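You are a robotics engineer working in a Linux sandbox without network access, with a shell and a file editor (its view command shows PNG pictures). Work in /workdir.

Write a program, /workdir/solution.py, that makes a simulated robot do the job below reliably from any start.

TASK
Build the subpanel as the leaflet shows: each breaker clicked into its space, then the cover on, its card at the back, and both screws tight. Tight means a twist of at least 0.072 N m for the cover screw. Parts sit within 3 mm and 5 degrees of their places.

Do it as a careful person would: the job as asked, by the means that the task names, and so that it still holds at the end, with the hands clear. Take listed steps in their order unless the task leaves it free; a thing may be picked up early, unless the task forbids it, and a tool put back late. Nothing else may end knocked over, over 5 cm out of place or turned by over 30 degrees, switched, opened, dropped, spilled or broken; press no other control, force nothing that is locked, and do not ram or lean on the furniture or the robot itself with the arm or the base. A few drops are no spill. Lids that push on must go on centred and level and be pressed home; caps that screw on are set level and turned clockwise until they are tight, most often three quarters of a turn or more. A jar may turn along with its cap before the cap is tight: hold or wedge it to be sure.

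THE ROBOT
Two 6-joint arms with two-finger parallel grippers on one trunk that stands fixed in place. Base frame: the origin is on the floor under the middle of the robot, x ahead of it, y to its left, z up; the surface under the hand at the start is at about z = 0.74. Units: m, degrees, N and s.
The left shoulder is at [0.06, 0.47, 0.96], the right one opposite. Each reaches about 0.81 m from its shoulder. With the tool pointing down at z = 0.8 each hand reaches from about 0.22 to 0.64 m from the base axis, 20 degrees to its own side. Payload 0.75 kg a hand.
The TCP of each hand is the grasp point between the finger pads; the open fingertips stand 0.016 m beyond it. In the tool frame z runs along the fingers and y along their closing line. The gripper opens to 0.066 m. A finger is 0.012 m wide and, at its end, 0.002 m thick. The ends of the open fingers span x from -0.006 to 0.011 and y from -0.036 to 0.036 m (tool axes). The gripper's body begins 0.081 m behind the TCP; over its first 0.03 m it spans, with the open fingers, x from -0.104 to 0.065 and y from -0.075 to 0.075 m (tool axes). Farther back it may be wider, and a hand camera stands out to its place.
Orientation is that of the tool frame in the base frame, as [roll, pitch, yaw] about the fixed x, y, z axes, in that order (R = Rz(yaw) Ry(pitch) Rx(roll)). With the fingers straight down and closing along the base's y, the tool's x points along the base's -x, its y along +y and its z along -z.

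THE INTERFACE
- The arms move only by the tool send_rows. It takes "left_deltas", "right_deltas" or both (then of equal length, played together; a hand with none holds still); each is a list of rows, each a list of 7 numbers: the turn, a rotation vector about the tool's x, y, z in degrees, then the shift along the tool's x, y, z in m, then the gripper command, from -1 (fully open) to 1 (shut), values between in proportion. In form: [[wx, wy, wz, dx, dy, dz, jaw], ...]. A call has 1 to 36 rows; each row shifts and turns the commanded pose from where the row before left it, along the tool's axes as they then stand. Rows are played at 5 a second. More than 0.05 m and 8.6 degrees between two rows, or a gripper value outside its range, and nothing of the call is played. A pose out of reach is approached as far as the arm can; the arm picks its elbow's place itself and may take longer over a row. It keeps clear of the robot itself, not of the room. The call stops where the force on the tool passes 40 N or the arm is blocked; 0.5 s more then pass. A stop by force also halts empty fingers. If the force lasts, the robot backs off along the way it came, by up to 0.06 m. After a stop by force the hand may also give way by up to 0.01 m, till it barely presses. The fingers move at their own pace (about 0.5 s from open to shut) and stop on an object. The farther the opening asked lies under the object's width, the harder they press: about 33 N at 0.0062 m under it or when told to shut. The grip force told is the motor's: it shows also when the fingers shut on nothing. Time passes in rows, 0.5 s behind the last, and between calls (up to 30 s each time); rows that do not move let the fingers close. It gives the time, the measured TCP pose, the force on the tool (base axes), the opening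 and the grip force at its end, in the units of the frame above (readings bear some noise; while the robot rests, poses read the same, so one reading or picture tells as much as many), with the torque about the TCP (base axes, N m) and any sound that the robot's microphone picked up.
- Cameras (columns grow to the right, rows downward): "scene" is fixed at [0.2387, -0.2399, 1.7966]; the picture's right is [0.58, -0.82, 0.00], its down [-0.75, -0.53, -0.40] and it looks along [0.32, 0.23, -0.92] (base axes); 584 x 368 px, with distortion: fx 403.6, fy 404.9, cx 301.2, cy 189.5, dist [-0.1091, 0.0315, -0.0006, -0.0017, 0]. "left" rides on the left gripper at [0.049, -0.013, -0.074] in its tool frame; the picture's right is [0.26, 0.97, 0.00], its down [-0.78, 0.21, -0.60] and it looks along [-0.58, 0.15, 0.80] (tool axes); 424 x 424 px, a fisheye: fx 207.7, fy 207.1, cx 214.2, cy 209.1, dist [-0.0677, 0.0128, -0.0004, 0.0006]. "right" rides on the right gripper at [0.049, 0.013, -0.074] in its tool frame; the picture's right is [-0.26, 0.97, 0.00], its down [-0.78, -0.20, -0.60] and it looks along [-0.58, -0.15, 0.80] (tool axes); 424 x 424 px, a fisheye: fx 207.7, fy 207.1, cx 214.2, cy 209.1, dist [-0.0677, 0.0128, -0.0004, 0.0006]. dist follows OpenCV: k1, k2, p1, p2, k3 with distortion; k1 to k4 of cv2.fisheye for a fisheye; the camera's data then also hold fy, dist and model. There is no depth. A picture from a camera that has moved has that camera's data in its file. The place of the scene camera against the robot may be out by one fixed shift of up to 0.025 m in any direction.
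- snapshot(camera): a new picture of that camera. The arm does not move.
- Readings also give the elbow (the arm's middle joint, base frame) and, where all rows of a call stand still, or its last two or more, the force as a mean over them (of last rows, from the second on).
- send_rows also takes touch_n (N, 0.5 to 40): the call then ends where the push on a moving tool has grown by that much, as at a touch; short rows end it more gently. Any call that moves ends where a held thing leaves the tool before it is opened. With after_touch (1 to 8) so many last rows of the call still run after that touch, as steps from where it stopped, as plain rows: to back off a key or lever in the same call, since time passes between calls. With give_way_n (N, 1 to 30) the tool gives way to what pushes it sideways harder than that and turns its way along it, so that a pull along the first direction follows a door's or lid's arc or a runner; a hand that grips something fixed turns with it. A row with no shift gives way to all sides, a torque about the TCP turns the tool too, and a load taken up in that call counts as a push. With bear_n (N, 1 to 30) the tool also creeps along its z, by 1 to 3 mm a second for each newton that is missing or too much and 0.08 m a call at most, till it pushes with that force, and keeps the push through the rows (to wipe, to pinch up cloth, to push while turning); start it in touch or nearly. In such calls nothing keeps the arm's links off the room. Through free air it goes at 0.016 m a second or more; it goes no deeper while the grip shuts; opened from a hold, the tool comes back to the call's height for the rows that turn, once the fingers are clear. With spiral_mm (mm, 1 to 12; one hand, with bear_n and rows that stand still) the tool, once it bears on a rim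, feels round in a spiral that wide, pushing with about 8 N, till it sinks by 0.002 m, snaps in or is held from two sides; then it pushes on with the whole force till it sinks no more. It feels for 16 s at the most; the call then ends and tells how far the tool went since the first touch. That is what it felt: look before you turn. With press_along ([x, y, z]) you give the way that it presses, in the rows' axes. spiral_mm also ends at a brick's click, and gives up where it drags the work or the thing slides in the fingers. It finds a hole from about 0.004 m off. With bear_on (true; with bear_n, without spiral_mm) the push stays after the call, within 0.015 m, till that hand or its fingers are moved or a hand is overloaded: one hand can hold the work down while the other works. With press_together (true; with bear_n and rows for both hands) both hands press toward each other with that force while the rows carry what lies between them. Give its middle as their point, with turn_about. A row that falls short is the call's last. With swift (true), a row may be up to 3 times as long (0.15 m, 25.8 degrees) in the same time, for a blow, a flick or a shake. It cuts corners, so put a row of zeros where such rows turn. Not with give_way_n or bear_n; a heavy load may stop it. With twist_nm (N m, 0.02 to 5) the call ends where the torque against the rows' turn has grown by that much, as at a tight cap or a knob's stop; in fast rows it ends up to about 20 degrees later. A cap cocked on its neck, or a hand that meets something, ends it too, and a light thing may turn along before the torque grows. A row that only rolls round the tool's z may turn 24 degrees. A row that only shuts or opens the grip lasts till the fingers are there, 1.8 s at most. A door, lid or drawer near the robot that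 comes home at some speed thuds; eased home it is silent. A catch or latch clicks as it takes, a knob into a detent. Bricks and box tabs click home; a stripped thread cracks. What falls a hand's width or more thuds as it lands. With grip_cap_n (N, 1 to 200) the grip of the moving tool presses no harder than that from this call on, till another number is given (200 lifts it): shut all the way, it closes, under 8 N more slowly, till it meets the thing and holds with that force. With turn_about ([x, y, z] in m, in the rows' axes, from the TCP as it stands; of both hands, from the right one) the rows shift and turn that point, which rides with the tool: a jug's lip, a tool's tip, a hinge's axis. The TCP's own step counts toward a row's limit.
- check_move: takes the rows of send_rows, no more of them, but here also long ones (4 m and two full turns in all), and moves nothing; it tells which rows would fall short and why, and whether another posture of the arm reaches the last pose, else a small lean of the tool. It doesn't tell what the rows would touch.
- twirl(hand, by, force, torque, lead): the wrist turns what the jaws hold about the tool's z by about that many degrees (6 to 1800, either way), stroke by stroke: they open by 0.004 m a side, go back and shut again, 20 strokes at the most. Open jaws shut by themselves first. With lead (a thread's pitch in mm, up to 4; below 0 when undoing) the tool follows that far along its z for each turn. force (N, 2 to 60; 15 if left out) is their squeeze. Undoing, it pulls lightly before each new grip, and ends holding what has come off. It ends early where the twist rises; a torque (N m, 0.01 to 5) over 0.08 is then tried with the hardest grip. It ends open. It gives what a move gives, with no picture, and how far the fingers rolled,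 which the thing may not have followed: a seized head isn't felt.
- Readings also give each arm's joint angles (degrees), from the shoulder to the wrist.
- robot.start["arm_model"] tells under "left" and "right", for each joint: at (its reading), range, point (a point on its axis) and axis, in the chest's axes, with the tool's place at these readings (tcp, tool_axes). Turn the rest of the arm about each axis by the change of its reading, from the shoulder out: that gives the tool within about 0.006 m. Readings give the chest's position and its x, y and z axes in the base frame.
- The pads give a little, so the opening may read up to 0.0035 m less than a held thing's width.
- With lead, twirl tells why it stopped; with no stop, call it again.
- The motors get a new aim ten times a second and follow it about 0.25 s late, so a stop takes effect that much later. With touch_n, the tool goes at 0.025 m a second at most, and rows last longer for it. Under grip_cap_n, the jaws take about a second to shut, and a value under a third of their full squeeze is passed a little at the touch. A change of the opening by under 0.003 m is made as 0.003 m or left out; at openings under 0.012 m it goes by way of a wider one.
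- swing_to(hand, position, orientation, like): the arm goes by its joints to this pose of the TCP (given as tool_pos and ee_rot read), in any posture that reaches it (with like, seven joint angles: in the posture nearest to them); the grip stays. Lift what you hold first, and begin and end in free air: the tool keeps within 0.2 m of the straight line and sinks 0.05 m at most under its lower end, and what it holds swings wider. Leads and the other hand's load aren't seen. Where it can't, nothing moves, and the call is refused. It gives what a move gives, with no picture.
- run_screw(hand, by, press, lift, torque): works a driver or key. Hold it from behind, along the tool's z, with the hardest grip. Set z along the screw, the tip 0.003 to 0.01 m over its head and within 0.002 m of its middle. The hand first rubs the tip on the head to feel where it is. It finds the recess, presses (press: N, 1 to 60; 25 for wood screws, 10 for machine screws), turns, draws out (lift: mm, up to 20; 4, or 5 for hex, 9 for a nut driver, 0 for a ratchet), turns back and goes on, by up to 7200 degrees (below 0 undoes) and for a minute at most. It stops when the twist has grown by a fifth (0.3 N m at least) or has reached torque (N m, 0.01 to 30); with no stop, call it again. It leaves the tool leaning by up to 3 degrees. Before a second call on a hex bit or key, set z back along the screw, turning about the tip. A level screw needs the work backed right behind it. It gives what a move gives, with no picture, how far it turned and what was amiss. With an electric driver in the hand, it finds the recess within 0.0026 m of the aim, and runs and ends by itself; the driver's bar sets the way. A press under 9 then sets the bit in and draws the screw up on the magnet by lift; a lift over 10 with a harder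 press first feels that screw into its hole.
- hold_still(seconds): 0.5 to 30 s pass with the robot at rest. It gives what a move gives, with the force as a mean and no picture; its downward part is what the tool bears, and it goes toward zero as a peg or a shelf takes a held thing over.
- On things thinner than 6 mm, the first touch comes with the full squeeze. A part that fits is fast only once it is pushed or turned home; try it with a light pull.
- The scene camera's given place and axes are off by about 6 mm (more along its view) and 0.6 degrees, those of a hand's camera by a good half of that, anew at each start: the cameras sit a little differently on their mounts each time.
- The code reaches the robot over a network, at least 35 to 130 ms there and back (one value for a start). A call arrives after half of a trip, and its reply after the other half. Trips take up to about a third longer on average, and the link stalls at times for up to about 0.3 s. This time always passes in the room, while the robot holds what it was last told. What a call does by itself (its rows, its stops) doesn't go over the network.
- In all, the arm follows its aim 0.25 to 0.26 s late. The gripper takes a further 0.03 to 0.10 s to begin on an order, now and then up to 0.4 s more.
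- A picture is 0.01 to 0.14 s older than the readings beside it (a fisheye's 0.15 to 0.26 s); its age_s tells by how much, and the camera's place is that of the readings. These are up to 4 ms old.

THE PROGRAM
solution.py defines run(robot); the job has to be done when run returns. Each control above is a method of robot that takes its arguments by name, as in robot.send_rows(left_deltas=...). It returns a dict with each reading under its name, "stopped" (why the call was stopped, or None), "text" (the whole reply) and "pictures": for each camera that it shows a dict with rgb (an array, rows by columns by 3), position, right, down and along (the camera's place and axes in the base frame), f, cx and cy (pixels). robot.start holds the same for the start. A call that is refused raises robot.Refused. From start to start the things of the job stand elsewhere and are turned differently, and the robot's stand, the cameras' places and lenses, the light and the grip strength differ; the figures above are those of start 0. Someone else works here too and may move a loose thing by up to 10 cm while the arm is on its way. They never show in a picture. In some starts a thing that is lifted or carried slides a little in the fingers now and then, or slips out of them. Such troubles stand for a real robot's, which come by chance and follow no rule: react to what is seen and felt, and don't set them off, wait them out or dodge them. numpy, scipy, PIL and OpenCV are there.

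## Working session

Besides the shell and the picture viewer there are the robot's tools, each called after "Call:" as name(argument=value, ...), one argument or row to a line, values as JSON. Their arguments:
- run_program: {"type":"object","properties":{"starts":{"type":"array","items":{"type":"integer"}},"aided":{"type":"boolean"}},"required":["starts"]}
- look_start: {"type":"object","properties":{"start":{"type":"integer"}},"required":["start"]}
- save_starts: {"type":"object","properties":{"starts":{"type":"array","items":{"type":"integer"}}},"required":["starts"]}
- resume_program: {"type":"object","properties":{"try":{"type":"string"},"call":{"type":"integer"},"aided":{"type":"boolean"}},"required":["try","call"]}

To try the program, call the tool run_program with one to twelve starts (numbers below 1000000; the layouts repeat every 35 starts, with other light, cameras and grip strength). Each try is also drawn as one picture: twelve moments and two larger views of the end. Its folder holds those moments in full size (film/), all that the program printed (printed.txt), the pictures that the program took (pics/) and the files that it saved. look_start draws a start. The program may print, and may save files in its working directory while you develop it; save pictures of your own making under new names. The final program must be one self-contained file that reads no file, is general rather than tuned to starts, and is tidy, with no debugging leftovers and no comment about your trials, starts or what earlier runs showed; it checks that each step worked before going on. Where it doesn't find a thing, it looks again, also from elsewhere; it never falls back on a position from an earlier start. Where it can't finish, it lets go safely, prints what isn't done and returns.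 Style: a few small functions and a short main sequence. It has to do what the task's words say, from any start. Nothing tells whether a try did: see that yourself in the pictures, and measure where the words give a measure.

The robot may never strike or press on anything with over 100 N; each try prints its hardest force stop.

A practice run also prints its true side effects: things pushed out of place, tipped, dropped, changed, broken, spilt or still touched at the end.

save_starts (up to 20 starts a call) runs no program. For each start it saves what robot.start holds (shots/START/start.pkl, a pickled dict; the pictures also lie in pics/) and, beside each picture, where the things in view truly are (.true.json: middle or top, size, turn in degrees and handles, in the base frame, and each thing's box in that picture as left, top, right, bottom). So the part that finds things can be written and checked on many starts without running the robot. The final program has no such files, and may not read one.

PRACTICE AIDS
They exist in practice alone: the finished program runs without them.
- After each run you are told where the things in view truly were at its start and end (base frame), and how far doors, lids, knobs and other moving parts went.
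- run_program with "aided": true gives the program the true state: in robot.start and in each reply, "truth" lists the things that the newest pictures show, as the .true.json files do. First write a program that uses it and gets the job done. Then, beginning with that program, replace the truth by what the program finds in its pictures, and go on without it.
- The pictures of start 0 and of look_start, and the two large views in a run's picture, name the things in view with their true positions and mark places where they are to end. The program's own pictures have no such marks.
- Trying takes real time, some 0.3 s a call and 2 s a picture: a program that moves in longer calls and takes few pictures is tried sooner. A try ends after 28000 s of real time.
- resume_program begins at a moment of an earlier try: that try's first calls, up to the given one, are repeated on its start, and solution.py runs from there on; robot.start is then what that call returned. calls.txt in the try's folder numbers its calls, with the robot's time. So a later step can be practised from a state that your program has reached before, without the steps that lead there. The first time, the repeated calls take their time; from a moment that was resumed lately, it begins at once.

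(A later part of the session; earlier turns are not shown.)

```bash
cd /workdir; cat src/g_plan.py src/h_act.py
```

```text
# ---------------------------------------------------------------- grips, places and ways

LIMITS = np.array([[-120, -80, 12, -135, 14, -168], [120, 67, 160, 135, 122, 168]])
REACH = 0.596
CLEAR_HEIGHT = BENCH + 0.12
TIP = shift(0.003, 0, 0.0165)
TAB = np.array([-49.6, 0, 14.5])
HEAD = 0.0202 * Z
SPOTS = grid(0.26, 0.62, -0.58, 0.49, 0.02).reshape(-1, 3)

Grip = collections.namedtuple("Grip", "frame width opening")


def pinches(tip, toward, closing, width, spare):
    """The two grips, in a thing's frame (mm), whose fingers point one way and close along another."""
    R = np.array([np.cross(closing, toward), closing, toward]).T
    return [Grip(frame(R @ rot(Z, flip), np.divide(tip, 1000)) @ inv(TIP), width / 1000, min(OPEN, (width + spare) / 1000))
            for flip in (0, 180)]


def leaning(tip, closing, tilts, width, spare, onward=0.0):
    """Grips from above that lean about their closing line; the fingers' lowest corner is level with `tip`."""
    grips = []
    for tilt in [s * tilt for tilt in tilts for s in ((1, -1) if tilt else (1,))]:
        toward = rot(closing, tilt) @ -Z
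        grips += pinches(tip + onward * toward * [1, 1, 0] + 6 * norm(toward[:2]) * Z, toward, closing, width, spare)
    return grips


def nose_grips(breaker, tilts):
    """Grips on the ends of a breaker's nose that keep the fingers off its shoulders."""
    half = 1000 * breaker.solid.half[1]
    depth = min(20, half + 5)
    return [grip for tilt in tilts for grip in leaning(
        (60.3 + depth * max(0, np.tan(np.radians(tilt - 70)))) * Z, X, [tilt], 43, 15, depth - half)]


def end_grips(breaker):
    """Grips across a lying breaker's foot and shoulder."""
    side, half = np.sign(breaker.pose[2, 1]), 1000 * breaker.solid.half[1]
    return [grip for tilt in (30, 20, 45, 55) for end in (1, -1) for grip in pinches(
        (end * (24.5 + 6 * np.cos(np.radians(tilt))), side * (half - 17), 29.3),
        rot(Z, -end * side * tilt) @ (-side * Y), Z, 58.5, 8)]


def grips_for(thing):
    """The ways to hold a thing, the best first."""
    if thing.name == "driver":
        return [grip for roll in (0, 20, -20) for tilt in (0, 20, -20, 40, -40) for toward in [rot(Z, roll) @ rot(Y, tilt) @ -X]
                for grip in pinches(60 * Z + (6 - abs(roll) / 10) * toward, toward, rot(Z, roll) @ Y, 32, 13)]
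    if thing.name == "cover":
        return (leaning(TAB, X, (25, 10, 40, 55), 10.6, 20) + leaning(TAB, Y, (25, 10, 40, 55), 42, 18))
    if thing.name == "screw" and upright(thing):
        return [grip for yaw in range(0, 360, 20) for grip in screw_grips(43, yaw)]
    if thing.name == "screw":
        return [grip._replace(frame=shift(*HEAD) @ frame(rot(thing.pose[2, :3], skew)) @ shift(*-HEAD) @ grip.frame)
                for skew in (0, 25, -25, 45, -45, 65, -65) for tilt in (43, 65, 90, 115, 130, 33) for grip in screw_grips(tilt)]
    sides = [grip for x in (0, 22, -22) for tilt in range(-135, 136, 15) for toward in [rot(Y, tilt) @ -Z]
             for grip in pinches((x, 0, 38) + 5 * toward, toward, Y, 2000 * thing.solid.half[1], 16)]
    standing, lying = nose_grips(thing, (0, 20, 35, 50)) + sides, nose_grips(thing, (55, 65, 75, 90)) + end_grips(thing)
    return [grip for grip in (lying + standing if abs(thing.pose[2, 1]) > 0.7 else standing + lying)
            if grip.frame[:3, 2] @ thing.pose[2, :3] < -0.45]


def screw_grips(tilt, yaw=0):
    """Grips on a screw's head with the fingers' corners; at tilt 0 they would point along the screw."""
    toward, closing = rot(Z, yaw) @ rot(Y, -tilt) @ -Z, rot(Z, yaw) @ Y
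    return pinches(1000 * HEAD + 3.2 * toward + 3.2 * np.sign(90 - tilt) * np.cross(closing, toward), toward, closing, 7.9, 14)


def reaches(arm, M, spare=0):
    """Whether the arm reaches a tool frame with so many mm and degrees to spare."""
    if not 0.25 < stretch(arm.hand, M) < REACH - spare / 1000 or M[0, 3] - WRIST * M[0, 2] < 0.14:
        return False
    q = arm.joints_for(M)
    return (q > LIMITS[0] + spare).all() and (q < LIMITS[1] - spare).all()


def backed(M, distance):
    return M @ shift(0, 0, -distance)


def raised(hand, M, height):
    """A tool frame lifted, and drawn toward the shoulder if the arm is too short for that."""
    wrist = M[:3, 3] - WRIST * M[:3, 2] + height * Z - SHOULDER[hand]
    pull = min(0, np.sqrt(REACH ** 2 - wrist[2] ** 2) / norm(wrist[:2]) - 1)
    return shift(*(pull * wrist[:2]), height) @ M


def can_grip(arm, thing, grip, others, margin=0.003):
    """Whether the open hand reaches this grip and has room on its way to it."""
    M = thing.pose @ grip.frame
    if not (reaches(arm, M) and reaches(arm, backed(M, 0.035))) or hand_at(M, grip.opening).lowest < BENCH - 0.001:
        return False
    if any(norm(gap(M, F) * POSE_WEIGHT) < 10 for F in arm.blocked):
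        return False
    M = lifted(M, 0.004 * (thing.name == "screw"))
    ways = [M, backed(M, 0.035), raised(arm.hand, M, 0.04), raised(arm.hand, backed(M, 0.035), 0.04)]
    return all(hand_at(F, grip.opening).room(others, margin) >= margin for F in ways)


def overhead(arm, M, load, things):
    """A tool frame moved up, and back from the leaflet, till the hand and its load clear everything."""
    for _ in range(20):
        parts = [hand_at(M, OPEN)] + [thing.at(M @ inv(grip.frame)) for thing, grip in load]
        short = CLEAR_HEIGHT - min(part.lowest for part in parts)
        near = [thing.name for thing in things if short < 0.001 and thing.room(parts, 0.02) < 0.02]
        if short < 0.001 and not near:
            break
        inward = 0.015 * unit((SHOULDER[arm.hand] - M[:3, 3]) * [1, 1, 0])
        M = shift(*inward) @ M if "leaflet" in near else raised(arm.hand, M, max(short, 0.01 * bool(near)))
    return M


def route(arm, M, load, things):
    """Joint angles from where the arm is, up, across and down to a tool frame."""
    def joints(F):
        return np.clip(arm.joints_for(F), LIMITS[0] - 3, LIMITS[1] + 3)
    A, B = overhead(arm, arm.tool, load, things), overhead(arm, M, load, things)
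    count = int(abs((joints(B) - joints(A)) / [5, 5, 5, 7, 7, 8]).max()) + 2
    across = [overhead(arm, forward(arm.hand, q + arm.error[:6]), load, things)
              for q in np.linspace(joints(A), joints(B), count)[1:]]
    return [joints(F) for F in between(arm.tool, A, 0.02) + across + between(B, M, 0.015)]


def vantages(arm, point, distance, things):
    """Tool frames clear of everything from which the hand's camera sees a point well, the best first."""
    for farther, lean, slant, roll in itertools.product((0, 0.03, 0.06, 0.1), (5, 20, 35, 50), (0, -20, 20), (0, -70, 70, -140, 140)):
        M = pointing(arm.hand, point, lean, slant, roll)
        camera = M @ arm.mount
        sight_line = unit(camera[:3, 2] - 0.5 * camera[:3, 1])
        M[:3, 3] += point - (distance + farther) * sight_line - camera[:3, 3]
        hand = hand_at(M, OPEN)
        if reaches(arm, M, 3) and hand.lowest > BENCH + 0.02 and hand.room(things) > 0.015:
            yield M


def free_spots(others, home):
    """Spots on the bench, the roomy ones near `home` first."""
    room = np.min([other.solid.distance(apply(inv(other.pose), SPOTS + 0.005 * Z)) for other in others], axis=0)
    order = np.argsort(0.2 * norm(SPOTS[:, :2] - home, axis=1) - np.minimum(room, 0.08))
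    return SPOTS[order][room[order] > 0.03]


def strain(arm, M):
    """How far the arm is from an easy posture, and its camera from looking down."""
    return abs(arm.joints_for(M)[3:] - [0, 65, 0]) @ [1, 0.7, 0.15] + 40 * (M @ arm.mount)[2, 2]


def find_place(arm, thing, grip, up, others, spots, good, keep_out):
    """A place on the bench where this arm can set the thing down, and that `good` accepts."""
    turned = [resting(thing, np.zeros(3), yaw, up) for yaw in range(0, 360, 15)]
    tools = np.array([option.pose @ grip.frame for option in turned])
    if hand_at(tools[0], grip.opening).lowest < BENCH - 0.001:
        return None
    wrists = tools[:, :3, 3] - WRIST * tools[:, :3, 2] - SHOULDER[arm.hand]
    for spot in spots * [1, 1, 0]:
        places = [turned[k].at(shift(*spot) @ turned[k].pose)
                  for k in np.flatnonzero(norm(wrists + spot, axis=1) < REACH - 0.015)]
        places = [place for place in places if reaches(arm, place.pose @ grip.frame, 12)]
        for place in sorted(places, key=lambda option: strain(arm, option.pose @ grip.frame)):
            if place.room(others + keep_out, 0.02) >= 0.02 and can_grip(arm, place, grip, others, 0.01) and good(place):
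                return place
    return None


def in_the_way(things, thing, goal, margin):
    """Those things that the thing would come too close to as it slides to a goal."""
    steps = [thing.at(pose) for pose in between(thing.pose, goal, 0.02, 5)]
    return [other for other in things if other.room(steps) < min(margin, other.room([thing]) - 0.002)]


def zone(things):
    """The convex space that these things take up."""
    corners = np.vstack([apply(thing.pose, thing.solid.corners) for thing in things])
    return Thing("zone", Solid([("zone", 1000 * corners[ConvexHull(corners).vertices])], 12), np.eye(4))


# ---------------------------------------------------------------- looking, taking and putting

# Hand poses about the shoulder: azimuth toward the middle, radius, height, lean, slant and roll.
SURVEY = ((-8, 0.36, 0.96, -10, 15, 0), (15, 0.32, 0.98, -15, -20, 45), (52, 0.42, 0.97, -10, 0, 85),
          (55, 0.55, 0.93, 15, 20, 115), (36, 0.65, 0.92, 35, 0, 160), (5, 0.65, 0.92, 35, 0, 160),
          (12, 0.50, 0.94, 5, -25, 70), (25, 0.52, 0.92, -5, 0, 0), (52, 0.52, 0.96, -5, -10, -20),
          (35, 0.40, 0.95, 10, 25, -70), (0, 0.50, 0.94, 15, -20, -105), (18, 0.65, 0.92, 35, 0, -160))
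TRIES = 5
WEIGHTS = {"cover": 4.8, "green": 2.0, "screw": 0.0}
SEEN_BEFORE = np.array([0.005, 0.005, 0.0005, 0.2, 0.2, 4])
AROUND = ((15, 0), (-15, 0), (0, 15), (0, -15))
ONE_SPACE_OFF = [(0, 25.4 * spaces) for spaces in (-3, -2, -1, 1, 2, 3)]


class Setback(Exception):
    """A step has gone wrong, and the things have to be found again."""


class Workshop:
    """The arms, the things as they were last seen, and the parts that are not yet built in."""

    def __init__(self, robot, kit):
        self.arms = self.right, self.left = Arm(robot, "right"), Arm(robot, "left")
        self.kit = [Thing(name, SOLIDS[name], np.eye(4)) for name in kit]
        self.things, self.stale, self.calibrated, self.middle = [], True, False, None
        self.swings, self.screws = itertools.cycle((0, -12, 8, -5, 4)), {-1: "loose", 1: "loose"}

    def named(self, *names):
        return [thing for thing in self.things if thing.name in names]

    def one(self, name):
        if not self.named(name):
            raise Setback(f"the {name} is not in sight")
        return self.named(name)[0]

    def others(self, thing):
        return [other for other in self.things if other is not thing]

    def use_up(self, part):
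        self.things.remove(part)
        self.kit.remove(next(other for other in self.kit if other.name == part.name))


def travel(shop, arm, M, load=()):
    """Takes a hand over everything to a tool frame, with the other arm out of the way."""
    for other in shop.arms:
        if other is not arm and not other.parked:
            park(shop, other)
    arm.parked, arm.carried = False, load
    if not cross(shop, arm, M):
        raise Setback(f"the {arm.hand} arm was stopped on its way")


def cross(shop, arm, M):
    things = [thing for thing in shop.things if thing not in [held for held, _ in arm.carried]]
    if arm.unsure:
        arm.line(overhead(arm, arm.tool, arm.carried, things))
        arm.sync()
    return arm.follow(route(arm, M, arm.carried, things))


def park(shop, arm):
    arm.parked = True
    M = pointing(arm.hand, SHOULDER[arm.hand] * [1, 1.1, 0] + [0.26, 0, 1.02])
    cross(shop, arm, overhead(arm, M, arm.carried, []))


def tour(shop, arm, swing):
    """Pictures of this arm's half of the bench, and with each where the camera sits on the hand as read."""
    side, shots = -np.sign(SHOULDER[arm.hand][1]), []
    arm.grip(OPEN)
    for azimuth, radius, height, lean, slant, roll in SURVEY:
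        spot = SHOULDER[arm.hand] * [1, 1, 0] + radius * rot(Z, side * (azimuth + swing))[:, 0] + height * Z
        travel(shop, arm, pointing(arm.hand, spot, lean, side * slant, side * roll))
        arm.rest()
        picture = arm.picture()
        shots.append((picture, inv(read_pose(arm.reply, arm.hand)) @ camera_frame(picture)))
    if not shop.calibrated:
        arm.mount = nudged(arm.mount, np.mean([gap(arm.mount, mount) for _, mount in shots], axis=0))
    return [arm.view(picture) for picture, _ in shots]


def look_round(shop, point, distance, count, apart=18):
    """Close views of a point from several sides."""
    views = []
    for arm in sorted(shop.arms, key=lambda arm: norm(point - SHOULDER[arm.hand])):
        for M in itertools.islice(vantages(arm, point, distance, shop.things), 40):
            toward = unit(point - (M @ arm.mount)[:3, 3])
            if len(views) < count and all(toward @ unit(point - view.camera[:3, 3]) < np.cos(np.radians(apart)) for view in views):
                arm.grip(OPEN)
                travel(shop, arm, M)
                views.append(arm.look())
        if len(views) > count / 2:
            break
    return views


def inspect(shop, screw):
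    """Looks closely at what may be a screw; tells whether it is one."""
    views = look_round(shop, screw.middle, 0.125, 3)
    match = fit_screw(screw, views, shop.things, [0] if upright(screw) else range(0, 360, 10)) if views else 0
    for view in views:
        note(shop, view, screw, "inspect", match)
    return match > 0.35


def hunt(shop, part, spots):
    """Looks closely at some spots for a part that may lie on, in or against other things."""
    known = shop.things
    for spot in np.multiply(spots, [1, 1, 0]) + BENCH * Z:
        shop.things = known + [Thing("unknown", UNKNOWN, shift(*spot))]
        views = look_round(shop, spot + 0.04 * Z, 0.23, 7, 27)
        match, thing = search(part, views, known, spot) if views else (0, None)
        shop.things = known
        for view in views:
            note(shop, view, thing, "hunt", match)
        if match > 0.25:
            return known.append(thing)


def missing(shop, names):
    return [part for number, part in enumerate(shop.kit) if part.name in names
            and len(shop.named(part.name)) <= [other.name for other in shop.kit[:number]].count(part.name)]


def survey(shop):
    """Finds everything on the bench, looking again from elsewhere while a part is missing."""
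    views, before = [], shop.things
    for swing in itertools.islice(shop.swings, 3):
        views += tour(shop, shop.right, swing) + tour(shop, shop.left, swing)
        if not shop.calibrated:
            errors = {arm.hand: arm.error for arm in shop.arms}
            calibrate(views, {arm.hand: arm.mount for arm in shop.arms}, errors)
            shop.right.error, shop.left.error, shop.calibrated = errors["right"], errors["left"], True
        shop.things = find_things(views, shop.kit, before) + [Thing("stand", STAND, np.eye(4))]
        for part in missing(shop, ("cover", "driver", *COLOURS)) if before else ():
            gone = [thing.middle for thing in before if thing.name == part.name and not covered(thing.middle, shop.named(part.name))]
            hunt(shop, part, gone + [shop.one("box").middle])
        if not missing(shop, ("box", "cover", "driver", *COLOURS)):
            break
    shop.middle = shop.one("box").middle[1] if shop.middle is None else shop.middle
    shop.things += find_holder(views, shop.things, (0.4, 0.8, shop.middle - 0.55, shop.middle + 0.55))
    for screw in find_screws(views, shop.things, (0.2, 0.82, shop.middle - 0.6, shop.middle + 0.6))[:6]:
        if missing(shop, ["screw"]) and inspect(shop, screw):
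            shop.things.append(screw)
    shop.stale = False
    keep(views, shop)
    log("surveyed", *[(t.name, t.middle.round(3)) for t in shop.things])


def confirm(shop, view, thing, loose=SEEN_BEFORE, guesses=(), about=None):
    """Corrects the pose of a thing that should be in this view; `guesses` are shifts (mm) to try besides."""
    others, best = shop.others(thing), (0.07, None)
    start = levelled(thing.pose, BENCH) if thing.name == "box" else thing.pose
    for number, guess in enumerate([(0, 0), *guesses]):
        option = thing.at(shift(*rot(Z, heading(start[:3, 0])) @ np.r_[guess, 0] / 1000) @ start)
        if thing.name == "screw":
            match = fit_screw(option, [view], others, (-10, 0, 10)) - 0.25
        else:
            edges = refine(option, [view], others, loose, about, (16, 6, 3))
            match = (edges > 0.3) * edges * agreement(option, [view], others) / (1.15 if number else 1)
        best = max(best, (match, option.pose), key=lambda hit: hit[0])
    before, thing.pose = thing.pose, thing.pose if best[1] is None else best[1]
    note(shop, view, thing, "confirm", best[0], before)
    if best[1] is None:
        raise Setback(f"the {thing.name} is not where it was")


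def check_hold(arm, thing, grip):
    if abs(arm.opening - grip.width) > min(0.005, grip.width / 4):
        raise Setback(f"the {thing.name} is not in the fingers")


def held_as(shop, arm, view, thing, grip):
    """The grip as the hand's camera shows it."""
    check_hold(arm, thing, grip)
    thing.pose = before = view.tool @ inv(grip.frame)
    if thing.name == "screw":
        return grip
    options = {reach: thing.at(before) for reach in ((6, 3), (12, 5, 3), (24, 8, 3))}
    match, reach = max((refine(option, [view], shop.others(thing), IN_HAND, view.tool @ TIP, reach) - reach[0] / 500, reach)
                       for reach, option in options.items())
    thing.pose = options[reach].pose if match > 0.3 else before
    note(shop, view, thing, "held", match, before)
    return grip._replace(frame=inv(thing.pose) @ view.tool)


def advance(arm, M, step=0.006):
    """Goes straight to a tool frame; if something is in the way it backs off and keeps clear of that frame from then on."""
    start = arm.tool
    if not arm.line(M, step) or arm.settle(M, 3, 3) > 8:
        log("blocked", gap(arm.tool, M) * [1000, 1000, 1000, 1, 1, 1], arm.force)
        arm.blocked.append(M)
        arm.line(start, free=False)
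        raise Setback(f"something is in the {arm.hand} hand's way")


def approach(shop, arm, thing, grip):
    """Brings the open fingers round a thing."""
    arm.grip(grip.opening)
    travel(shop, arm, backed(thing.pose @ grip.frame, 0.035))
    confirm(shop, arm.look(), thing, guesses={"box": ONE_SPACE_OFF, "screw": ()}.get(thing.name, AROUND))
    M = thing.pose @ grip.frame
    advance(arm, backed(M, 0.025))
    advance(arm, lifted(M, 0.002) if thing.name == "screw" else M)
    arm.settle(lifted(M, 0.002) if thing.name == "screw" else M, 1.2, 3)
    if thing.name == "screw":
        arm.press([M] * 2, -1.5 * Z * (not upright(thing)))


def take(shop, arm, thing, grip):
    """Grips a thing; gives the grip as it came out."""
    approach(shop, arm, thing, grip)
    arm.grip(0)
    arm.load, arm.holding = WEIGHTS.get(thing.name, 1.0), (thing, grip, thing.at(thing.pose))
    note(shop, None, thing, "taken", arm.opening, arm.tool @ inv(grip.frame))
    check_hold(arm, thing, grip)
    if thing.name == "screw":
        view = arm.look()
        thing.pose = before = shift(*-apply(inv(view.tool) @ thing.pose, HEAD)[1] * view.tool[:3, 1]) @ thing.pose
        match = refine(thing, [in_metal(view)], shop.things, LYING * [0.5, 0.5, 1, 1, 1, 1], shift(*apply(thing.pose, HEAD)), (5, 3, 2))
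        note(shop, view, thing, "pinched", match, before)
        grip = grip._replace(frame=inv(thing.pose) @ view.tool)
        arm.line(raised(arm.hand, arm.tool, 0.016), 0.004, free=False)
    return grip


def let_go(arm, grip):
    arm.load, arm.holding, arm.carried, arm.swivelled = 0.0, None, (), False
    arm.grip(grip.opening)
    arm.line(backed(arm.tool, 0.035), 0.006, free=False)


def put(shop, arm, thing, grip, place):
    travel(shop, arm, lifted(place.pose @ grip.frame, 0.025), [(thing, grip)])
    grip = held_as(shop, arm, arm.look(), thing, grip)
    M = place.pose @ grip.frame
    advance(arm, lifted(M, 0.005))
    arm.settle(lifted(M, 0.005), 1.5, 2)
    arm.line(lifted(M, -0.0015), 0.002, free=False)
    let_go(arm, grip)
    thing.pose = place.pose
    if thing.name != "screw":
        confirm(shop, arm.look(), thing)
    elif not inspect(shop, thing):
        raise Setback("the screw has rolled away")


def set_down(shop):
    """Empties both hands: what is still held goes back to where it was taken."""
    for arm in shop.arms:
        arm.parked = False
    for arm in shop.arms:
        if arm.holding and arm.opening > 0.003:
            with contextlib.suppress(Setback):
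                (lay_down if arm.swivelled else put)(shop, arm, *arm.holding)
        if arm.holding:
            thing, grip, _ = arm.holding
            thing.pose = arm.tool @ inv(grip.frame)
            let_go(arm, grip)


def persist(shop, step, *arguments):
    """Does a step; after a setback it empties the hands, looks round and tries again. Tells whether it got done."""
    for _ in range(TRIES):
        try:
            if shop.stale:
                survey(shop)
                pick_up_strays(shop)
            step(shop, *arguments)
            return True
        except Setback as setback:
            log("SETBACK", setback)
            set_down(shop)
            shop.stale = True
    return False
```

```bash
cd /workdir; cat src/f_find.py src/f_hunt.py src/i_arrange.py
```

```text
# ---------------------------------------------------------------- finding things

# For each paint: its usual tone, the spread of that, and how much warmer it looks in the shade.
LOOKS = {"wood": (5.0, 0.98, 0.17, 0.6, 0.17, 0.08, 0.4), "pine": (5.1, 1.24, 0.17, 0.3, 0.07, 0.05, 0.6),
         "dark": (4.1, 0.2, 0.04, 0.5, 0.22, 0.1, 0), "white": (5.45, 0.27, 0.09, 0.35, 0.2, 0.08, 0),
         "steel": (5.0, 0.05, 0.06, 0.55, 0.2, 0.08, 0), "floor": (4.4, 0.25, 0.07, 0.6, 0.22, 0.1, 0),
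         "black": (3.6, 0.25, 0.03, 0.45, 0.3, 0.12, 0), "metal": (4.7, 0.5, 0.09, 0.8, 0.25, 0.1, 0.5),
         "copper": (4.2, 1.1, 0.0, 0.6, 0.5, 0.15, 0), "orange": (4.75, 2.2, 0.1, 0.7, 0.5, 0.17, 0),
         "red": (4.5, 1.7, -0.62, 0.9, 0.6, 0.22, 0), "blue": (4.6, -1.2, -0.05, 0.9, 0.5, 0.12, 0),
         "yellow": (4.8, 2.1, 0.68, 0.9, 0.7, 0.22, 0), "green": (4.5, -0.05, 0.88, 0.8, 0.35, 0.33, 0)}
LOOK = np.array([LOOKS[name] for name in PAINTS], np.float32)
UPS = {"driver": [X], **{colour: [Z, -Y, Y, X, -X] for colour in COLOURS}}


def likeness(tones, paint):
    """How well tones fit a paint, from 0 to 1."""
    miss = tones - LOOK[paint, :3]
    miss[..., 1] += LOOK[paint, 6] * miss[..., 0]
    miss /= LOOK[paint, 3:6]
    return np.minimum(1, np.exp(0.5 - 0.5 * np.einsum("...c,...c", miss, miss)))


def sight(view, points):
    """How well a view shows upward faces at these points."""
    away = view.camera[:3, 3] - points
    square = np.einsum("...c,...c", away, away)
    return sample(view.clear, view.pixels(points)) * np.maximum(away[..., 2], 0) ** 4 / square ** 3


def resting(thing, spot, yaw, up=None):
    """The thing on the bench at a spot, turned by `yaw`; `up` is the direction in its own frame that points up."""
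    R = thing.pose[:3, :3] if up is None else Rotation.align_vectors([Z], [up])[0].as_matrix()
    placed = thing.at(frame(rot(Z, yaw) @ R))
    return placed.at(shift(*(spot - placed.middle)[:2], BENCH - placed.lowest) @ placed.pose)


def top_side(thing):
    """Where that side of a thing points which would be on top if it came to rest."""
    return max((thing.pose[:3, :3] @ up for up in UPS.get(thing.name, [Z])), key=Z.dot)


def astray(thing):
    """Whether a thing lies on or against another, and not flat on the bench."""
    return thing.lowest > BENCH + 0.003 or top_side(thing)[2] < 0.998


def probes(thing, cell):
    """For each paint that shows from above, points that have it; the wood right around the thing counts too."""
    reach = thing.solid.radius + 5 * cell
    points = grid(-reach, reach, -reach, reach, cell / 2, 1.2)
    depth, paint = thing.solid.cast(apply(inv(thing.pose), points.reshape(-1, 3)), -thing.pose[2:3, :3])
    height, paint = (1.2 - depth).reshape(points.shape[:2]), paint.reshape(points.shape[:2])
    low = abs(height - BENCH) < 0.09
    away = cv2.distanceTransform(np.uint8(~low), cv2.DIST_L2, 3)
    paint = np.where(low, paint, np.where((away > 3) & (away < 8) & np.isinf(height), PAINT["wood"], HIDDEN))
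    points[..., 2] = np.where(low, height, BENCH)
    groups = {}
    for number in np.unique(paint[paint < HIDDEN]):
        inner = cv2.erode(np.uint8(paint == number), np.ones((3, 3)))
        if inner.sum() >= 4:
            groups[number] = np.random.default_rng(0).permutation(points[inner > 0])[:36 if inner.sum() > 99 else 8]
    return groups


class Scan:
    """Maps of the paints that several views show at each height over a part of the bench."""

    def __init__(self, views, area, cell):
        self.views, self.cell, self.points = views, cell, grid(*area, cell).astype(np.float32)
        self.level = functools.lru_cache(None)(self.level)

    def level(self, number):
        points = self.points + np.float32(1.5 * self.cell * number * Z)
        maps, total = np.zeros((HIDDEN,) + points.shape[:2], np.float32), np.full(points.shape[:2], 0.1)
        for view in self.views:
            weight = sight(view, points)
            seen = weight > 0.3
            if seen.any():
                tones = sample(view.tones, view.pixels(points))[seen]
                maps[:, seen] += likeness(tones, np.arange(HIDDEN)[:, None]) * weight[seen]
                total[seen] += weight[seen]
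        return np.float32(maps / total)

    def candidates(self, sought):
        """The likely poses of a thing, best first."""
        found, (rows, columns, _) = [], self.points.shape
        for up in UPS.get(sought.name, [Z]):
            thing = resting(sought, np.zeros(3), 0, up)
            groups, pad = probes(thing, self.cell), int(thing.solid.radius / self.cell) + 8
            padded = functools.lru_cache(None)(lambda level, paint: np.pad(self.level(level)[paint], pad))
            best, angle = np.zeros((2, rows, columns), np.float32)
            limit = 45 if thing.name in ("box", "leaflet") else 180
            for yaw in np.arange(-limit, limit, min(15, 130 * self.cell / thing.solid.radius)):
                score = np.ones_like(best)
                for paint, points in groups.items():
                    cells = np.round((points @ rot(Z, yaw).T - BENCH * Z) / self.cell / [1, 1, 1.5]).astype(int)
                    score *= 0.05 + sum(padded(k, paint)[pad + i:pad + i + rows, pad + j:pad + j + columns]
                                        for i, j, k in cells) / len(cells)
                angle[score > best], best = yaw, np.maximum(best, score)
            for i, j in np.argwhere((best == cv2.dilate(best, np.ones((9, 9)))) & (best > 0.15 ** len(groups))):
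                found.append((best[i, j] ** (1 / len(groups)), self.points[i, j], angle[i, j], thing))
        return (resting(thing, spot, yaw) for _, spot, yaw, thing in sorted(found, key=lambda hit: -hit[0]))


def agreement(thing, views, others):
    """How well the views show each of the thing's paints where it should be, from 0 to 1."""
    points, total, weight = apply(thing.pose, thing.solid.inner), np.zeros(HIDDEN + 1), np.zeros(HIDDEN + 1)
    for view in views:
        away = points - view.camera[:3, 3]
        _, paint, owner = trace(view, unit(away), [thing] + [other for other in others if other is not thing])
        own = (owner == 0) & (paint < HIDDEN)
        if own.any():
            near = 1 / norm(away[own], axis=1) ** 3
            np.add.at(total, paint[own], near * likeness(sample(view.tones, view.pixels(points[own])), paint[own]))
            np.add.at(weight, paint[own], near)
    shown = weight > 0.01 * weight.sum()
    return np.average(total[shown] / weight[shown], weights=weight[shown] ** 0.25) if shown.any() else 0.0


def best_views(thing, views, count=6):
    points = apply(thing.pose, thing.solid.inner)
    return sorted(views, key=lambda view: -sight(view, points).mean())[:count]


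def from_above(views, points, measure, sharpness=1):
    """A map of some measure of the tones that the views show at these points."""
    points, total, weight = np.float32(points), 0, 0.1 ** sharpness
    for view in views:
        seen = sight(view, points)[..., None] ** sharpness
        total, weight = total + seen * measure(sample(view.tones, view.pixels(points))), weight + seen
    return np.float32(total / weight)


def fit(thing, views, others, **options):
    """Refines a thing's pose and tells how well it then matches the views, from 0 to 1."""
    return refine(thing, views, others, **options) * agreement(thing, views, others)


def covered(point, things, margin=0.008):
    return any((abs(apply(inv(thing.pose), point) - thing.solid.middle) < thing.solid.half + margin).all()
               for thing in things)


def find_things(views, sought, before):
    """As many as it can of the sought things, where these views show them. Box and leaflet may be hidden where they were."""
    scan, found = Scan(views, AREA, 0.004), []
    for group in (["box"], ["cover"], ["leaflet"], COLOURS, ["driver"]):
        missing = [thing.name for thing in sought if thing.name in group]
        options = [thing.at(thing.pose) for thing in before if thing.name in missing and not astray(thing)]
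        for name, thing in {thing.name: thing for thing in sought if thing.name in group}.items():
            if name == "leaflet":
                options += itertools.islice((option for option in scan.candidates(thing) if option.room(found) > 0), 10)
            else:
                options += itertools.islice(scan.candidates(thing), 3 * missing.count(name) + 2)
        options = [option for option in options if not covered(option.middle, found)]
        reach = (24, 12, 4) if "leaflet" in group else (10, 4)
        scores = [fit(option, best_views(option, views), found, reach=reach) for option in options]
        for k in np.argsort(scores)[::-1]:
            if scores[k] > 0.2 and options[k].name in missing and not covered(options[k].middle, found):
                found.append(options[k])
                missing.remove(options[k].name)
        found += [thing for thing in before if thing.name in missing and thing.name in ("box", "leaflet")]
    for thing in found:
        refine(thing, best_views(thing, views), found, reach=(4, 3))
    return found


def find_holder(views, things, area, cell=0.0015):
    """The screws' wooden holder: a dark hole with the four edges of a block around it."""
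    points = grid(*area, cell, BENCH + 0.019)
    tones = from_above(views, points, lambda tones: tones, 2)
    ring = cv2.circle(np.zeros((9, 9), np.uint8), (4, 4), 4, 1)
    dots = (cv2.erode(tones[..., 0], ring) - tones[..., 0]) * (cv2.blur(tones[..., 1], (9, 9)) > 0.6)
    run = np.linspace(-0.8, 0.8, 15)[:, None]
    sides = np.array([[(HOLDER.half + out) * (a * X + b * Y + run * (b * X + a * Y)) for out in (-0.002, 0.002)]
                      for a, b in ((1, 0), (-1, 0), (0, 1), (0, -1))])
    best = (0.1, [])
    for i, j in np.argwhere((dots == cv2.dilate(dots, np.ones((9, 9)))) & (dots > 0.3)):
        for yaw in range(0, 360, 3) if not covered(points[i, j], things) else ():
            pose = frame(rot(Z, yaw), points[i, j]) @ shift(0, 0.02, -0.019)
            seen = sample(tones, (apply(pose, sides) - points[0, 0])[..., 1::-1] / cell)
            edges = np.prod(norm(np.median(seen[:, 0] - seen[:, 1], axis=1), axis=1) + 0.02) ** 0.25
            best = max(best, (edges * dots[i, j], [Thing("holder", HOLDER, pose)]), key=lambda hit: hit[0])
    return best[1]


def find_screws(views, things, area, cell=0.00125):
    """Whatever may be a screw, the likeliest first: grey bars on the bench and grey heads over the holder's holes."""
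    def greyness(tones):
        return np.clip(3.65 - 0.3 * tones[..., :1] - 2 * tones[..., 1:2], 0, 1)
    points, offsets = grid(*area, cell, BENCH + 0.003), grid(*[-18 * cell, 18.5 * cell] * 2, cell)
    level = from_above(views, points, greyness)[..., 0]
    best, angle = np.zeros((2,) + level.shape, np.float32)
    for yaw in range(0, 180, 10):
        local, score = (offsets @ rot(Z, yaw))[..., :2], 1
        beyond = abs(local) - [0.01, 0.0025]
        for axis, sign in itertools.product((0, 1), (1, -1)):
            band = (sign * local[..., axis] >= 0) & (beyond[..., 1 - axis] < 0)
            inner, outer = (band & (abs(beyond[..., axis] - at) < 0.004) for at in (-0.004, 0.006))
            score = np.minimum(score, cv2.filter2D(level, -1, np.float32(inner / inner.sum() - outer / outer.sum())))
        angle[score > best], best = yaw, np.maximum(best, score)
    found = [(best[i, j], resting(Thing("screw", SCREW, frame(rot(Y, 82))), points[i, j], angle[i, j]))
             for i, j in np.argwhere((best == cv2.dilate(best, np.ones((15, 15)))) & (best > 0.22))
             if not covered(points[i, j], things, 0.005)]
    for holder, side in itertools.product([thing for thing in things if thing.name == "holder"], (1, -1)):
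        screw = Thing("screw", SCREW, holder.pose @ shift(0, 0.02 * side, 0.009))
        found.append((from_above(views, apply(screw.pose, SCREW.inner[40:]), greyness).mean() - 0.3, screw))
    return [screw for _, screw in sorted(found, key=lambda hit: -hit[0])]


def upright(thing):
    return thing.pose[2, 2] > 0.9


def in_metal(view):
    """A view that shows nothing but how metallic each pixel looks."""
    plain = copy.copy(view)
    plain.tones = TONES[PAINT["wood"]] + view.metal[..., None] * (TONES[PAINT["metal"]] - TONES[PAINT["wood"]])
    return plain


def fit_screw(screw, views, others, turns):
    """Moves a screw, turned by one of these angles, onto the metal in the views; tells how well it then matches."""
    def cover(pose, own, moves):
        return np.mean([sample(view.metal, view.pixels(apply(pose, own) + moves)).mean(1) for view in views], axis=0)
    ends = [] if upright(screw) else [np.array([0.003 * Y, -0.003 * Y, 0 * Y]) + z * Z for z in (-0.006, 0.029)]
    for span, yaws in ((0.003 if upright(screw) else 0.008, turns), (0.0012, range(-8, 9, 2))):
        moves, best = grid(*[-span, 1.01 * span] * 2, span / 6, 0).reshape(-1, 1, 3), (-1, None)
        for yaw in yaws:
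            pose = shift(*screw.middle) @ frame(rot(Z, yaw)) @ shift(*-screw.middle) @ screw.pose
            share = cover(pose, SCREW_FILL, moves) - 0.5 * sum(cover(pose, end, moves) for end in ends)
            best = max(best, (share.max(), shift(*moves[share.argmax(), 0]) @ pose), key=lambda hit: hit[0])
        screw.pose = best[1]
    refine(screw, [in_metal(view) for view in views], others, LYING, reach=(3, 2))
    return best[0]


# ---------------------------------------------------------------- finding a part that lies anyhow

FREE = np.array([0.006, 0.006, 0.006, 8, 8, 8])
BEARINGS = unit(np.array([v for v in itertools.product(range(-2, 3), repeat=3) if np.abs(v).max() == 2], float))


class Surprise:
    """What a view shows that the known things don't explain: for each paint, the log odds that a pixel has it instead."""

    def __init__(self, view, things):
        pixels = np.stack(np.meshgrid(*[np.arange(1.0, n, 3) for n in view.rgb.shape[1::-1]]), -1)
        depth, paint, owner = (a.reshape(pixels.shape[:2]) for a in trace(view, view.rays(pixels).reshape(-1, 3), things))
        known = (paint < HIDDEN) & ~np.isin(owner, [k for k, thing in enumerate(things) if thing.name == "leaflet"])
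        fits = np.log(0.1 + likeness(sample(view.tones, pixels)[..., None, :], np.arange(HIDDEN)))
        nearby = cv2.dilate(np.uint8(paint[..., None] == np.arange(HIDDEN)), np.ones((3, 3)))
        self.odds = (fits - np.where(nearby, fits, -2.3).max(-1, keepdims=True)) * known[..., None]
        self.view, self.depth = view, depth * known

    def at(self, points, paints):
        """The odds for these paints at these points, weighted by how large they show."""
        u, v = np.moveaxis(np.clip(self.view.pixels(points) / 3, 0, np.array(self.depth.shape[::-1]) - 1).astype(int), -1, 0)
        away = norm(points - self.view.camera[:3, 3], axis=-1)
        return self.odds[v, u, paints] * (away < self.depth[v, u] + 0.004) / (away ** 2 + 0.01)


@functools.lru_cache(None)
def aspects(solid):
    """For each bearing, points of a solid that show from there, their paints and the area that they cover."""
    screen, found = grid(*[-solid.radius, solid.radius] * 2, solid.radius / 30, 2 * solid.radius).reshape(-1, 3), []
    for bearing in BEARINGS:
        origins = solid.middle + Rotation.align_vectors([bearing], [Z])[0].apply(screen)
        depth, paint = solid.cast(origins, -bearing[None])
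        hits = np.flatnonzero(np.isfinite(depth))
        some = hits[np.linspace(0, len(hits) - 1, 89).astype(int)]
        found.append((origins[some] - depth[some, None] * bearing, paint[some], len(hits)))
    return [np.array(column) for column in zip(*found)]


def evidence(solid, turns, middles, surprises):
    """How much better each of these poses of a solid explains the views."""
    (points, paints, areas), R, total = aspects(solid), turns.as_matrix(), 0
    for surprise in surprises:
        k = (np.einsum("ni,nij->nj", surprise.view.camera[:3, 3] - middles, R) @ BEARINGS.T).argmax(1)
        shown = (points[k] - solid.middle) @ R.transpose(0, 2, 1) + middles[:, None]
        total = total + areas[k] * surprise.at(shown, paints[k]).mean(1)
    return total


def guesses(solid, surprises, cells, chance, count=2000):
    """Random poses of a solid, each with a point of one of its paints in a cell where the views agree on that paint."""
    points, paints, _ = aspects(solid)
    for paint in np.unique(paints):
        votes = sum(np.clip(surprise.at(cells, paint), -10, 20) for surprise in surprises)
        anchors = cells[np.argsort(-votes)[(600 * chance.random(count) ** 3).astype(int)]]
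        turns = Rotation.random(count, chance)
        yield turns, anchors - turns.apply(chance.choice(points[paints == paint], count) - solid.middle)


def search(part, views, things, spot, cell=0.005):
    """The pose near a spot, clear of the known things, in which a part explains the views best; and how well it fits."""
    chance, solid, surprises = np.random.default_rng(), part.solid, [Surprise(view, things) for view in views]
    area = np.repeat(spot[:2], 2) + [-0.17, 0.17] * 2
    cells = np.stack([grid(*area, cell, height) for height in BENCH + cell * np.arange(-1, 32)], 2)
    taken = (cells[..., 2] < BENCH) | np.array([np.any([thing.solid.distance(apply(inv(thing.pose), row.reshape(-1, 3))) < 0
                                                        for thing in things], 0) for row in cells]).reshape(cells.shape[:3])

    def rated(turns, middles):
        inner = (solid.inner[::3] - solid.middle) @ turns.as_matrix().transpose(0, 2, 1) + middles[:, None]
        index = np.clip(np.round((inner - cells[0, 0, 0]) / cell).astype(int), 0, np.array(taken.shape) - 1)
        clash = taken[tuple(np.moveaxis(index, -1, 0))].mean(1) + (part.name == "cover") * (turns.apply(Z)[:, 2] < 0.3)
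        return (evidence(solid, turns, middles, surprises) + 2e4) * np.exp(-3 * clash)
    turns, middles = zip(*guesses(solid, surprises, cells[~taken], chance))
    turns, middles = Rotation.concatenate(turns), np.vstack(middles)
    scores = rated(turns, middles)
    for count, size in zip(np.geomspace(300, 6, 36).astype(int), np.geomspace(0.4, 0.04, 36)):
        parents = np.argsort(-scores)[:count].repeat(1 + 900 // count).reshape(count, -1)
        steps = size * chance.normal(size=parents.shape + (6,)) * chance.random(parents.shape + (1,))
        steps[:, 0] = 0
        turns = Rotation.from_rotvec(steps.reshape(-1, 6)[:, 3:]) * turns[parents.ravel()]
        middles = middles[parents.ravel()] + 0.03 * steps.reshape(-1, 6)[:, :3]
        scores = rated(turns, middles)
        best = scores.reshape(count, -1).argmax(1) + parents.shape[1] * np.arange(count)
        turns, middles, scores = turns[best], middles[best], scores[best]
    options = [part.at(frame(R, middle - R @ solid.middle)) for R, middle in zip(turns.as_matrix(), middles)]
    log("search", scores.round())
    match, best = max(((fit(option, views, things, loose=FREE), option) for option in options), key=lambda hit: hit[0])
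    if part.name == "driver":
        best.pose = best.pose @ frame(rot(Z, heading(best.pose[2])))
    flat = resting(best.at(frame(Rotation.align_vectors([Z], [top_side(best)])[0].as_matrix()) @ best.pose), best.middle, 0)
    return match, flat if fit(flat, views, things) > 0.9 * match else best


# ---------------------------------------------------------------- arranging the bench

STATION = shift(0.32, -0.085, BENCH)
LOOSE = COLOURS + ("driver", "screw")
PINCHED = np.array([0.003, 0.003, 0.0005, 0.2, 0.2, 8])
TOP_GRIP = leaning(60.3 * Z, X, [0], 43, 15)[1]


def nearest_first(shop, thing):
    return sorted(shop.arms, key=lambda arm: norm(thing.middle - SHOULDER[arm.hand]))


def move(shop, thing, ups, good, keep_out=(), home=None):
    """Sets a thing down at a place that `good` accepts, if a hand can; tells whether it did."""
    others, grips = shop.others(thing), grips_for(thing)
    for arm in shop.arms if thing.name in ("driver", "screw") else nearest_first(shop, thing):
        spots = free_spots(others + list(keep_out), thing.middle[:2] if home is None else home[arm.hand])
        spots = spots[abs(spots[:, 1] - shop.middle) < 0.56]
        spots = spots[norm((spots - SHOULDER["right"])[:, :2], axis=1) < {ready: 0.58, passed_over: 0.69}.get(good, 2)]
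        for pair in zip(grips[::2], grips[1::2]):
            for grip in sorted(pair, key=lambda grip: strain(arm, thing.pose @ grip.frame)):
                for up in ups if can_grip(arm, thing, grip, others) else ():
                    place = find_place(arm, thing, grip, up, others, spots,
                                       lambda place: good(shop, place, others, 0.01), list(keep_out))
                    if place:
                        put(shop, arm, thing, take(shop, arm, thing, grip), place)
                        return True
    return False


def drag(shop, arm, thing, grip, goal):
    """Slides a thing over the bench by a grip, in short stretches with a look after each."""
    approach(shop, arm, thing, grip)
    lead = np.zeros(3)
    for _ in range(8 if abs(arm.grip(0) - grip.width) < min(0.005, 0.7 * grip.width) else 0):
        away = gap(thing.pose, goal) * [1, 1, 0, 0, 0, 1]
        if norm(away[:2]) < 0.01 and abs(away[5]) < 12:
            break
        M = nudged(thing.pose, away / max(1, norm(away[:2]) / 0.09, abs(away[5]) / 30)) @ grip.frame
        held = inv(arm.tool) @ thing.pose
        arm.line(shift(*lead) @ M, 0.012, free=False)
        lead = np.clip((lead + M[:3, 3] - arm.tool[:3, 3]) * [0.7, 0.7, 0], -0.02, 0.02)
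        log("drag lead", lead, arm.force)
        thing.pose = levelled(arm.tool @ held, BENCH)
        confirm(shop, arm.look(), thing, PINCHED, about=shift(*arm.tool[:3, 3]))
    arm.press([arm.tool], np.zeros(3))
    let_go(arm, grip)
    confirm(shop, arm.look(), thing)


def freeing_ways(shop, thing):
    """Shifts for a thing that has no grip: first those that give it some, then those toward a shoulder."""
    others, rated = shop.others(thing), []
    for length, angle in itertools.product((0.05, 0.09), range(0, 360, 15)):
        way = shift(*length * rot(Z, angle)[:, 0])
        there = thing.at(way @ thing.pose)
        if (there.middle[0] > 0.24 and abs(there.middle[1] - shop.middle) < 0.6
                and (astray(thing) or not in_the_way(others, thing, there.pose, 0.005))):
            grips = sum(can_grip(arm, there, grip, others, 0.01) for arm in shop.arms for grip in grips_for(there)[:36])
            rated.append((min(norm(there.middle - at) for at in SHOULDER.values()) - 0.03 * min(grips, 8), way))
    return [way for _, way in sorted(rated, key=lambda option: option[0])]


def shove(shop, thing):
    """Slides a thing with the fingertips pressed on top of it; tells whether there was a way."""
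    others, tips = shop.others(thing), [thing.middle]
    if thing.name == "cover":
        tips = apply(thing.pose, np.array([(x, y, 0) for x in (-0.05, 0.05) for y in (-0.075, 0.075)]))
    tips = [tip + (0.1 - thing.solid.cast(apply(inv(thing.pose), tip + 0.1 * Z), -thing.pose[2:3, :3])[0]) * Z for tip in tips]
    for way, arm, tip, (roll, slant, lean) in itertools.product(
            freeing_ways(shop, thing), shop.arms, tips, itertools.product((0, 90, -90), (0, 25, -25), (20, 35, 50, 5))):
        M = lifted(pointing(arm.hand, tip, lean, slant, roll) @ inv(TIP), 0.006 * np.sin(np.radians(lean)))
        if all(reaches(arm, F, 3) and hand_at(F, 0).lowest > tip[2] - 0.004 and hand_at(F, 0).room(others) > 0.003
               for F in [M] + between(M, way @ M, 0.03)):
            arm.grip(0)
            travel(shop, arm, lifted(M, 0.025))
            advance(arm, lifted(M, 0.01))
            if arm.line(M, 0.004, free=False):
                arm.press([M] * 3 + between(M, way @ M, 0.006), -(3.5 + 1.6 * WEIGHTS.get(thing.name, 1.0)) * Z)
            log("shoved", thing.name, way[:2, 3], gap(way @ M, arm.tool) * [1000, 1000, 1000, 1, 1, 1], arm.force)
            arm.line(raised(arm.hand, arm.tool, 0.03), free=False)
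            survey(shop)
            return True
    return False


def ready(shop, breaker, others, margin=0.003):
    """Whether a breaker stands where the right hand can take it from above."""
    return (upright(breaker) and reaches(shop.right, breaker.pose @ TOP_GRIP.frame, 1000 * margin)
            and can_grip(shop.right, breaker, TOP_GRIP, others, margin))


def passed_over(shop, breaker, others, margin=0.003):
    """Whether a breaker stands where the right hand can take it by leaning."""
    return upright(breaker) and any(
        reaches(shop.right, breaker.pose @ grip.frame, 1000 * margin) and can_grip(shop.right, breaker, grip, others, margin)
        for grip in nose_grips(breaker, [35]))


def handy(shop, thing, others, margin=0.003):
    """Whether a thing lies so that it is easily taken again."""
    arm = nearest_first(shop, thing)[0]
    grips = nose_grips(thing, [35 if upright(thing) else 55]) if thing.name in COLOURS else grips_for(thing)[:2]
    return any(reaches(arm, thing.pose @ grip.frame, 20) and can_grip(arm, thing, grip, others, margin) for grip in grips)


def put_aside(shop, thing, keep_out):
    if thing.name == "driver":
        return any(move(shop, thing, [X], good, keep_out, {"left": (0.1, 0.6), "right": (0.15, -0.7)})
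                   for good in (driver_grip, handy))
    if thing.name == "screw":
        return move(shop, thing, [None], handy, keep_out, {"left": (0.45, 0), "right": (0.42, -0.5)})
    return move(shop, thing, [Z], ready, keep_out) or move(shop, thing, UPS[thing.name], handy, keep_out)


def make_room(shop, thing, keep_out=()):
    """Takes the nearest neighbour that can be moved away from a thing."""
    around = zone([thing.at(shift(x, y, 0) @ thing.pose) for x, y in itertools.product((-0.08, 0.08), repeat=2)])
    near = [other for other in shop.named(*LOOSE) if other is not thing and other.room([around]) < 0.01]
    return any(put_aside(shop, other, [around, *keep_out]) for other in sorted(near, key=lambda other: other.room([thing], 0.2)))


def clear_away(shop, keep_out):
    """Moves as many loose things as it can out of some spaces."""
    for _ in range(12):
        blocking = [thing for thing in shop.named(*LOOSE) if thing.room(keep_out) < 0.012]
        if not (any(put_aside(shop, thing, keep_out) for thing in blocking)
                or any(make_room(shop, thing, keep_out) for thing in blocking)):
            return


def pick_up_strays(shop):
    """Sets whatever has fallen onto other things back on the bench."""
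    for _ in range(6):
        strays = [thing for thing in shop.named("driver", *COLOURS) if astray(thing)]
        if not strays:
            return
        if not (any(put_aside(shop, thing, []) for thing in strays)
                or any(make_room(shop, thing) or shove(shop, thing) for thing in strays)):
            break
    raise Setback("a fallen part cannot be taken")


def stand_ready(shop, colour):
    """A breaker of this colour that stands ready for the right hand."""
    for _ in range(8):
        breakers = sorted(shop.named(colour), key=lambda thing: norm(thing.middle - SHOULDER["right"]))
        lying = [breaker for breaker in breakers if not upright(breaker)]
        for breaker in breakers:
            if ready(shop, breaker, shop.others(breaker)):
                return breaker
        if not (any(move(shop, breaker, [Z], ready) for breaker in breakers)
                or any(move(shop, breaker, [Z], passed_over) for breaker in breakers
                       if not passed_over(shop, breaker, shop.others(breaker)))
                or any(move(shop, breaker, [Z], handy) for breaker in lying)
                or any(move(shop, breaker, [-Y, Y, Z, X, -X], handy) for breaker in breakers
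                       if not handy(shop, breaker, shop.others(breaker)))
                or any(make_room(shop, breaker) for breaker in breakers)
                or any(shove(shop, breaker) for breaker in breakers)):
            break
    raise Setback(f"no {colour} breaker can be taken")


def station_box(shop):
    """Draws the box by its front wall to where both arms can work on it."""
    for _ in range(4):
        box = shop.one("box")
        away = gap(box.pose, STATION)
        if norm(away[:2]) < 0.015 and abs(away[5]) < 14:
            return
        way = between(box.pose, STATION, 0.012, 1)
        options = [(arm, grip) for grip in leaning((-78.5, 0, 54), X, (25, 35, 45), 2.5, 22) for arm in shop.arms
                   if all(reaches(arm, F @ grip.frame, 4) for F in [box.pose] + way)
                   and reaches(arm, backed(box.pose @ grip.frame, 0.035))]
        if not options:
            break
        arm, grip = min(options, key=lambda option: sum(strain(option[0], F @ option[1].frame) for F in (box.pose, STATION)))
        hands = [hand_at(backed(F @ grip.frame, back), grip.opening) for F in (box.pose, STATION) for back in (0, 0.035)]
        clear_away(shop, [zone([box] + [box.at(shift(0, y, 0) @ STATION) for y in (-0.03, 0.04)]), zone(hands)])
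        if in_the_way(shop.named(*LOOSE), box, STATION, 0):
            break
        drag(shop, arm, box, grip, STATION)
    raise Setback("the box cannot be drawn near")
```

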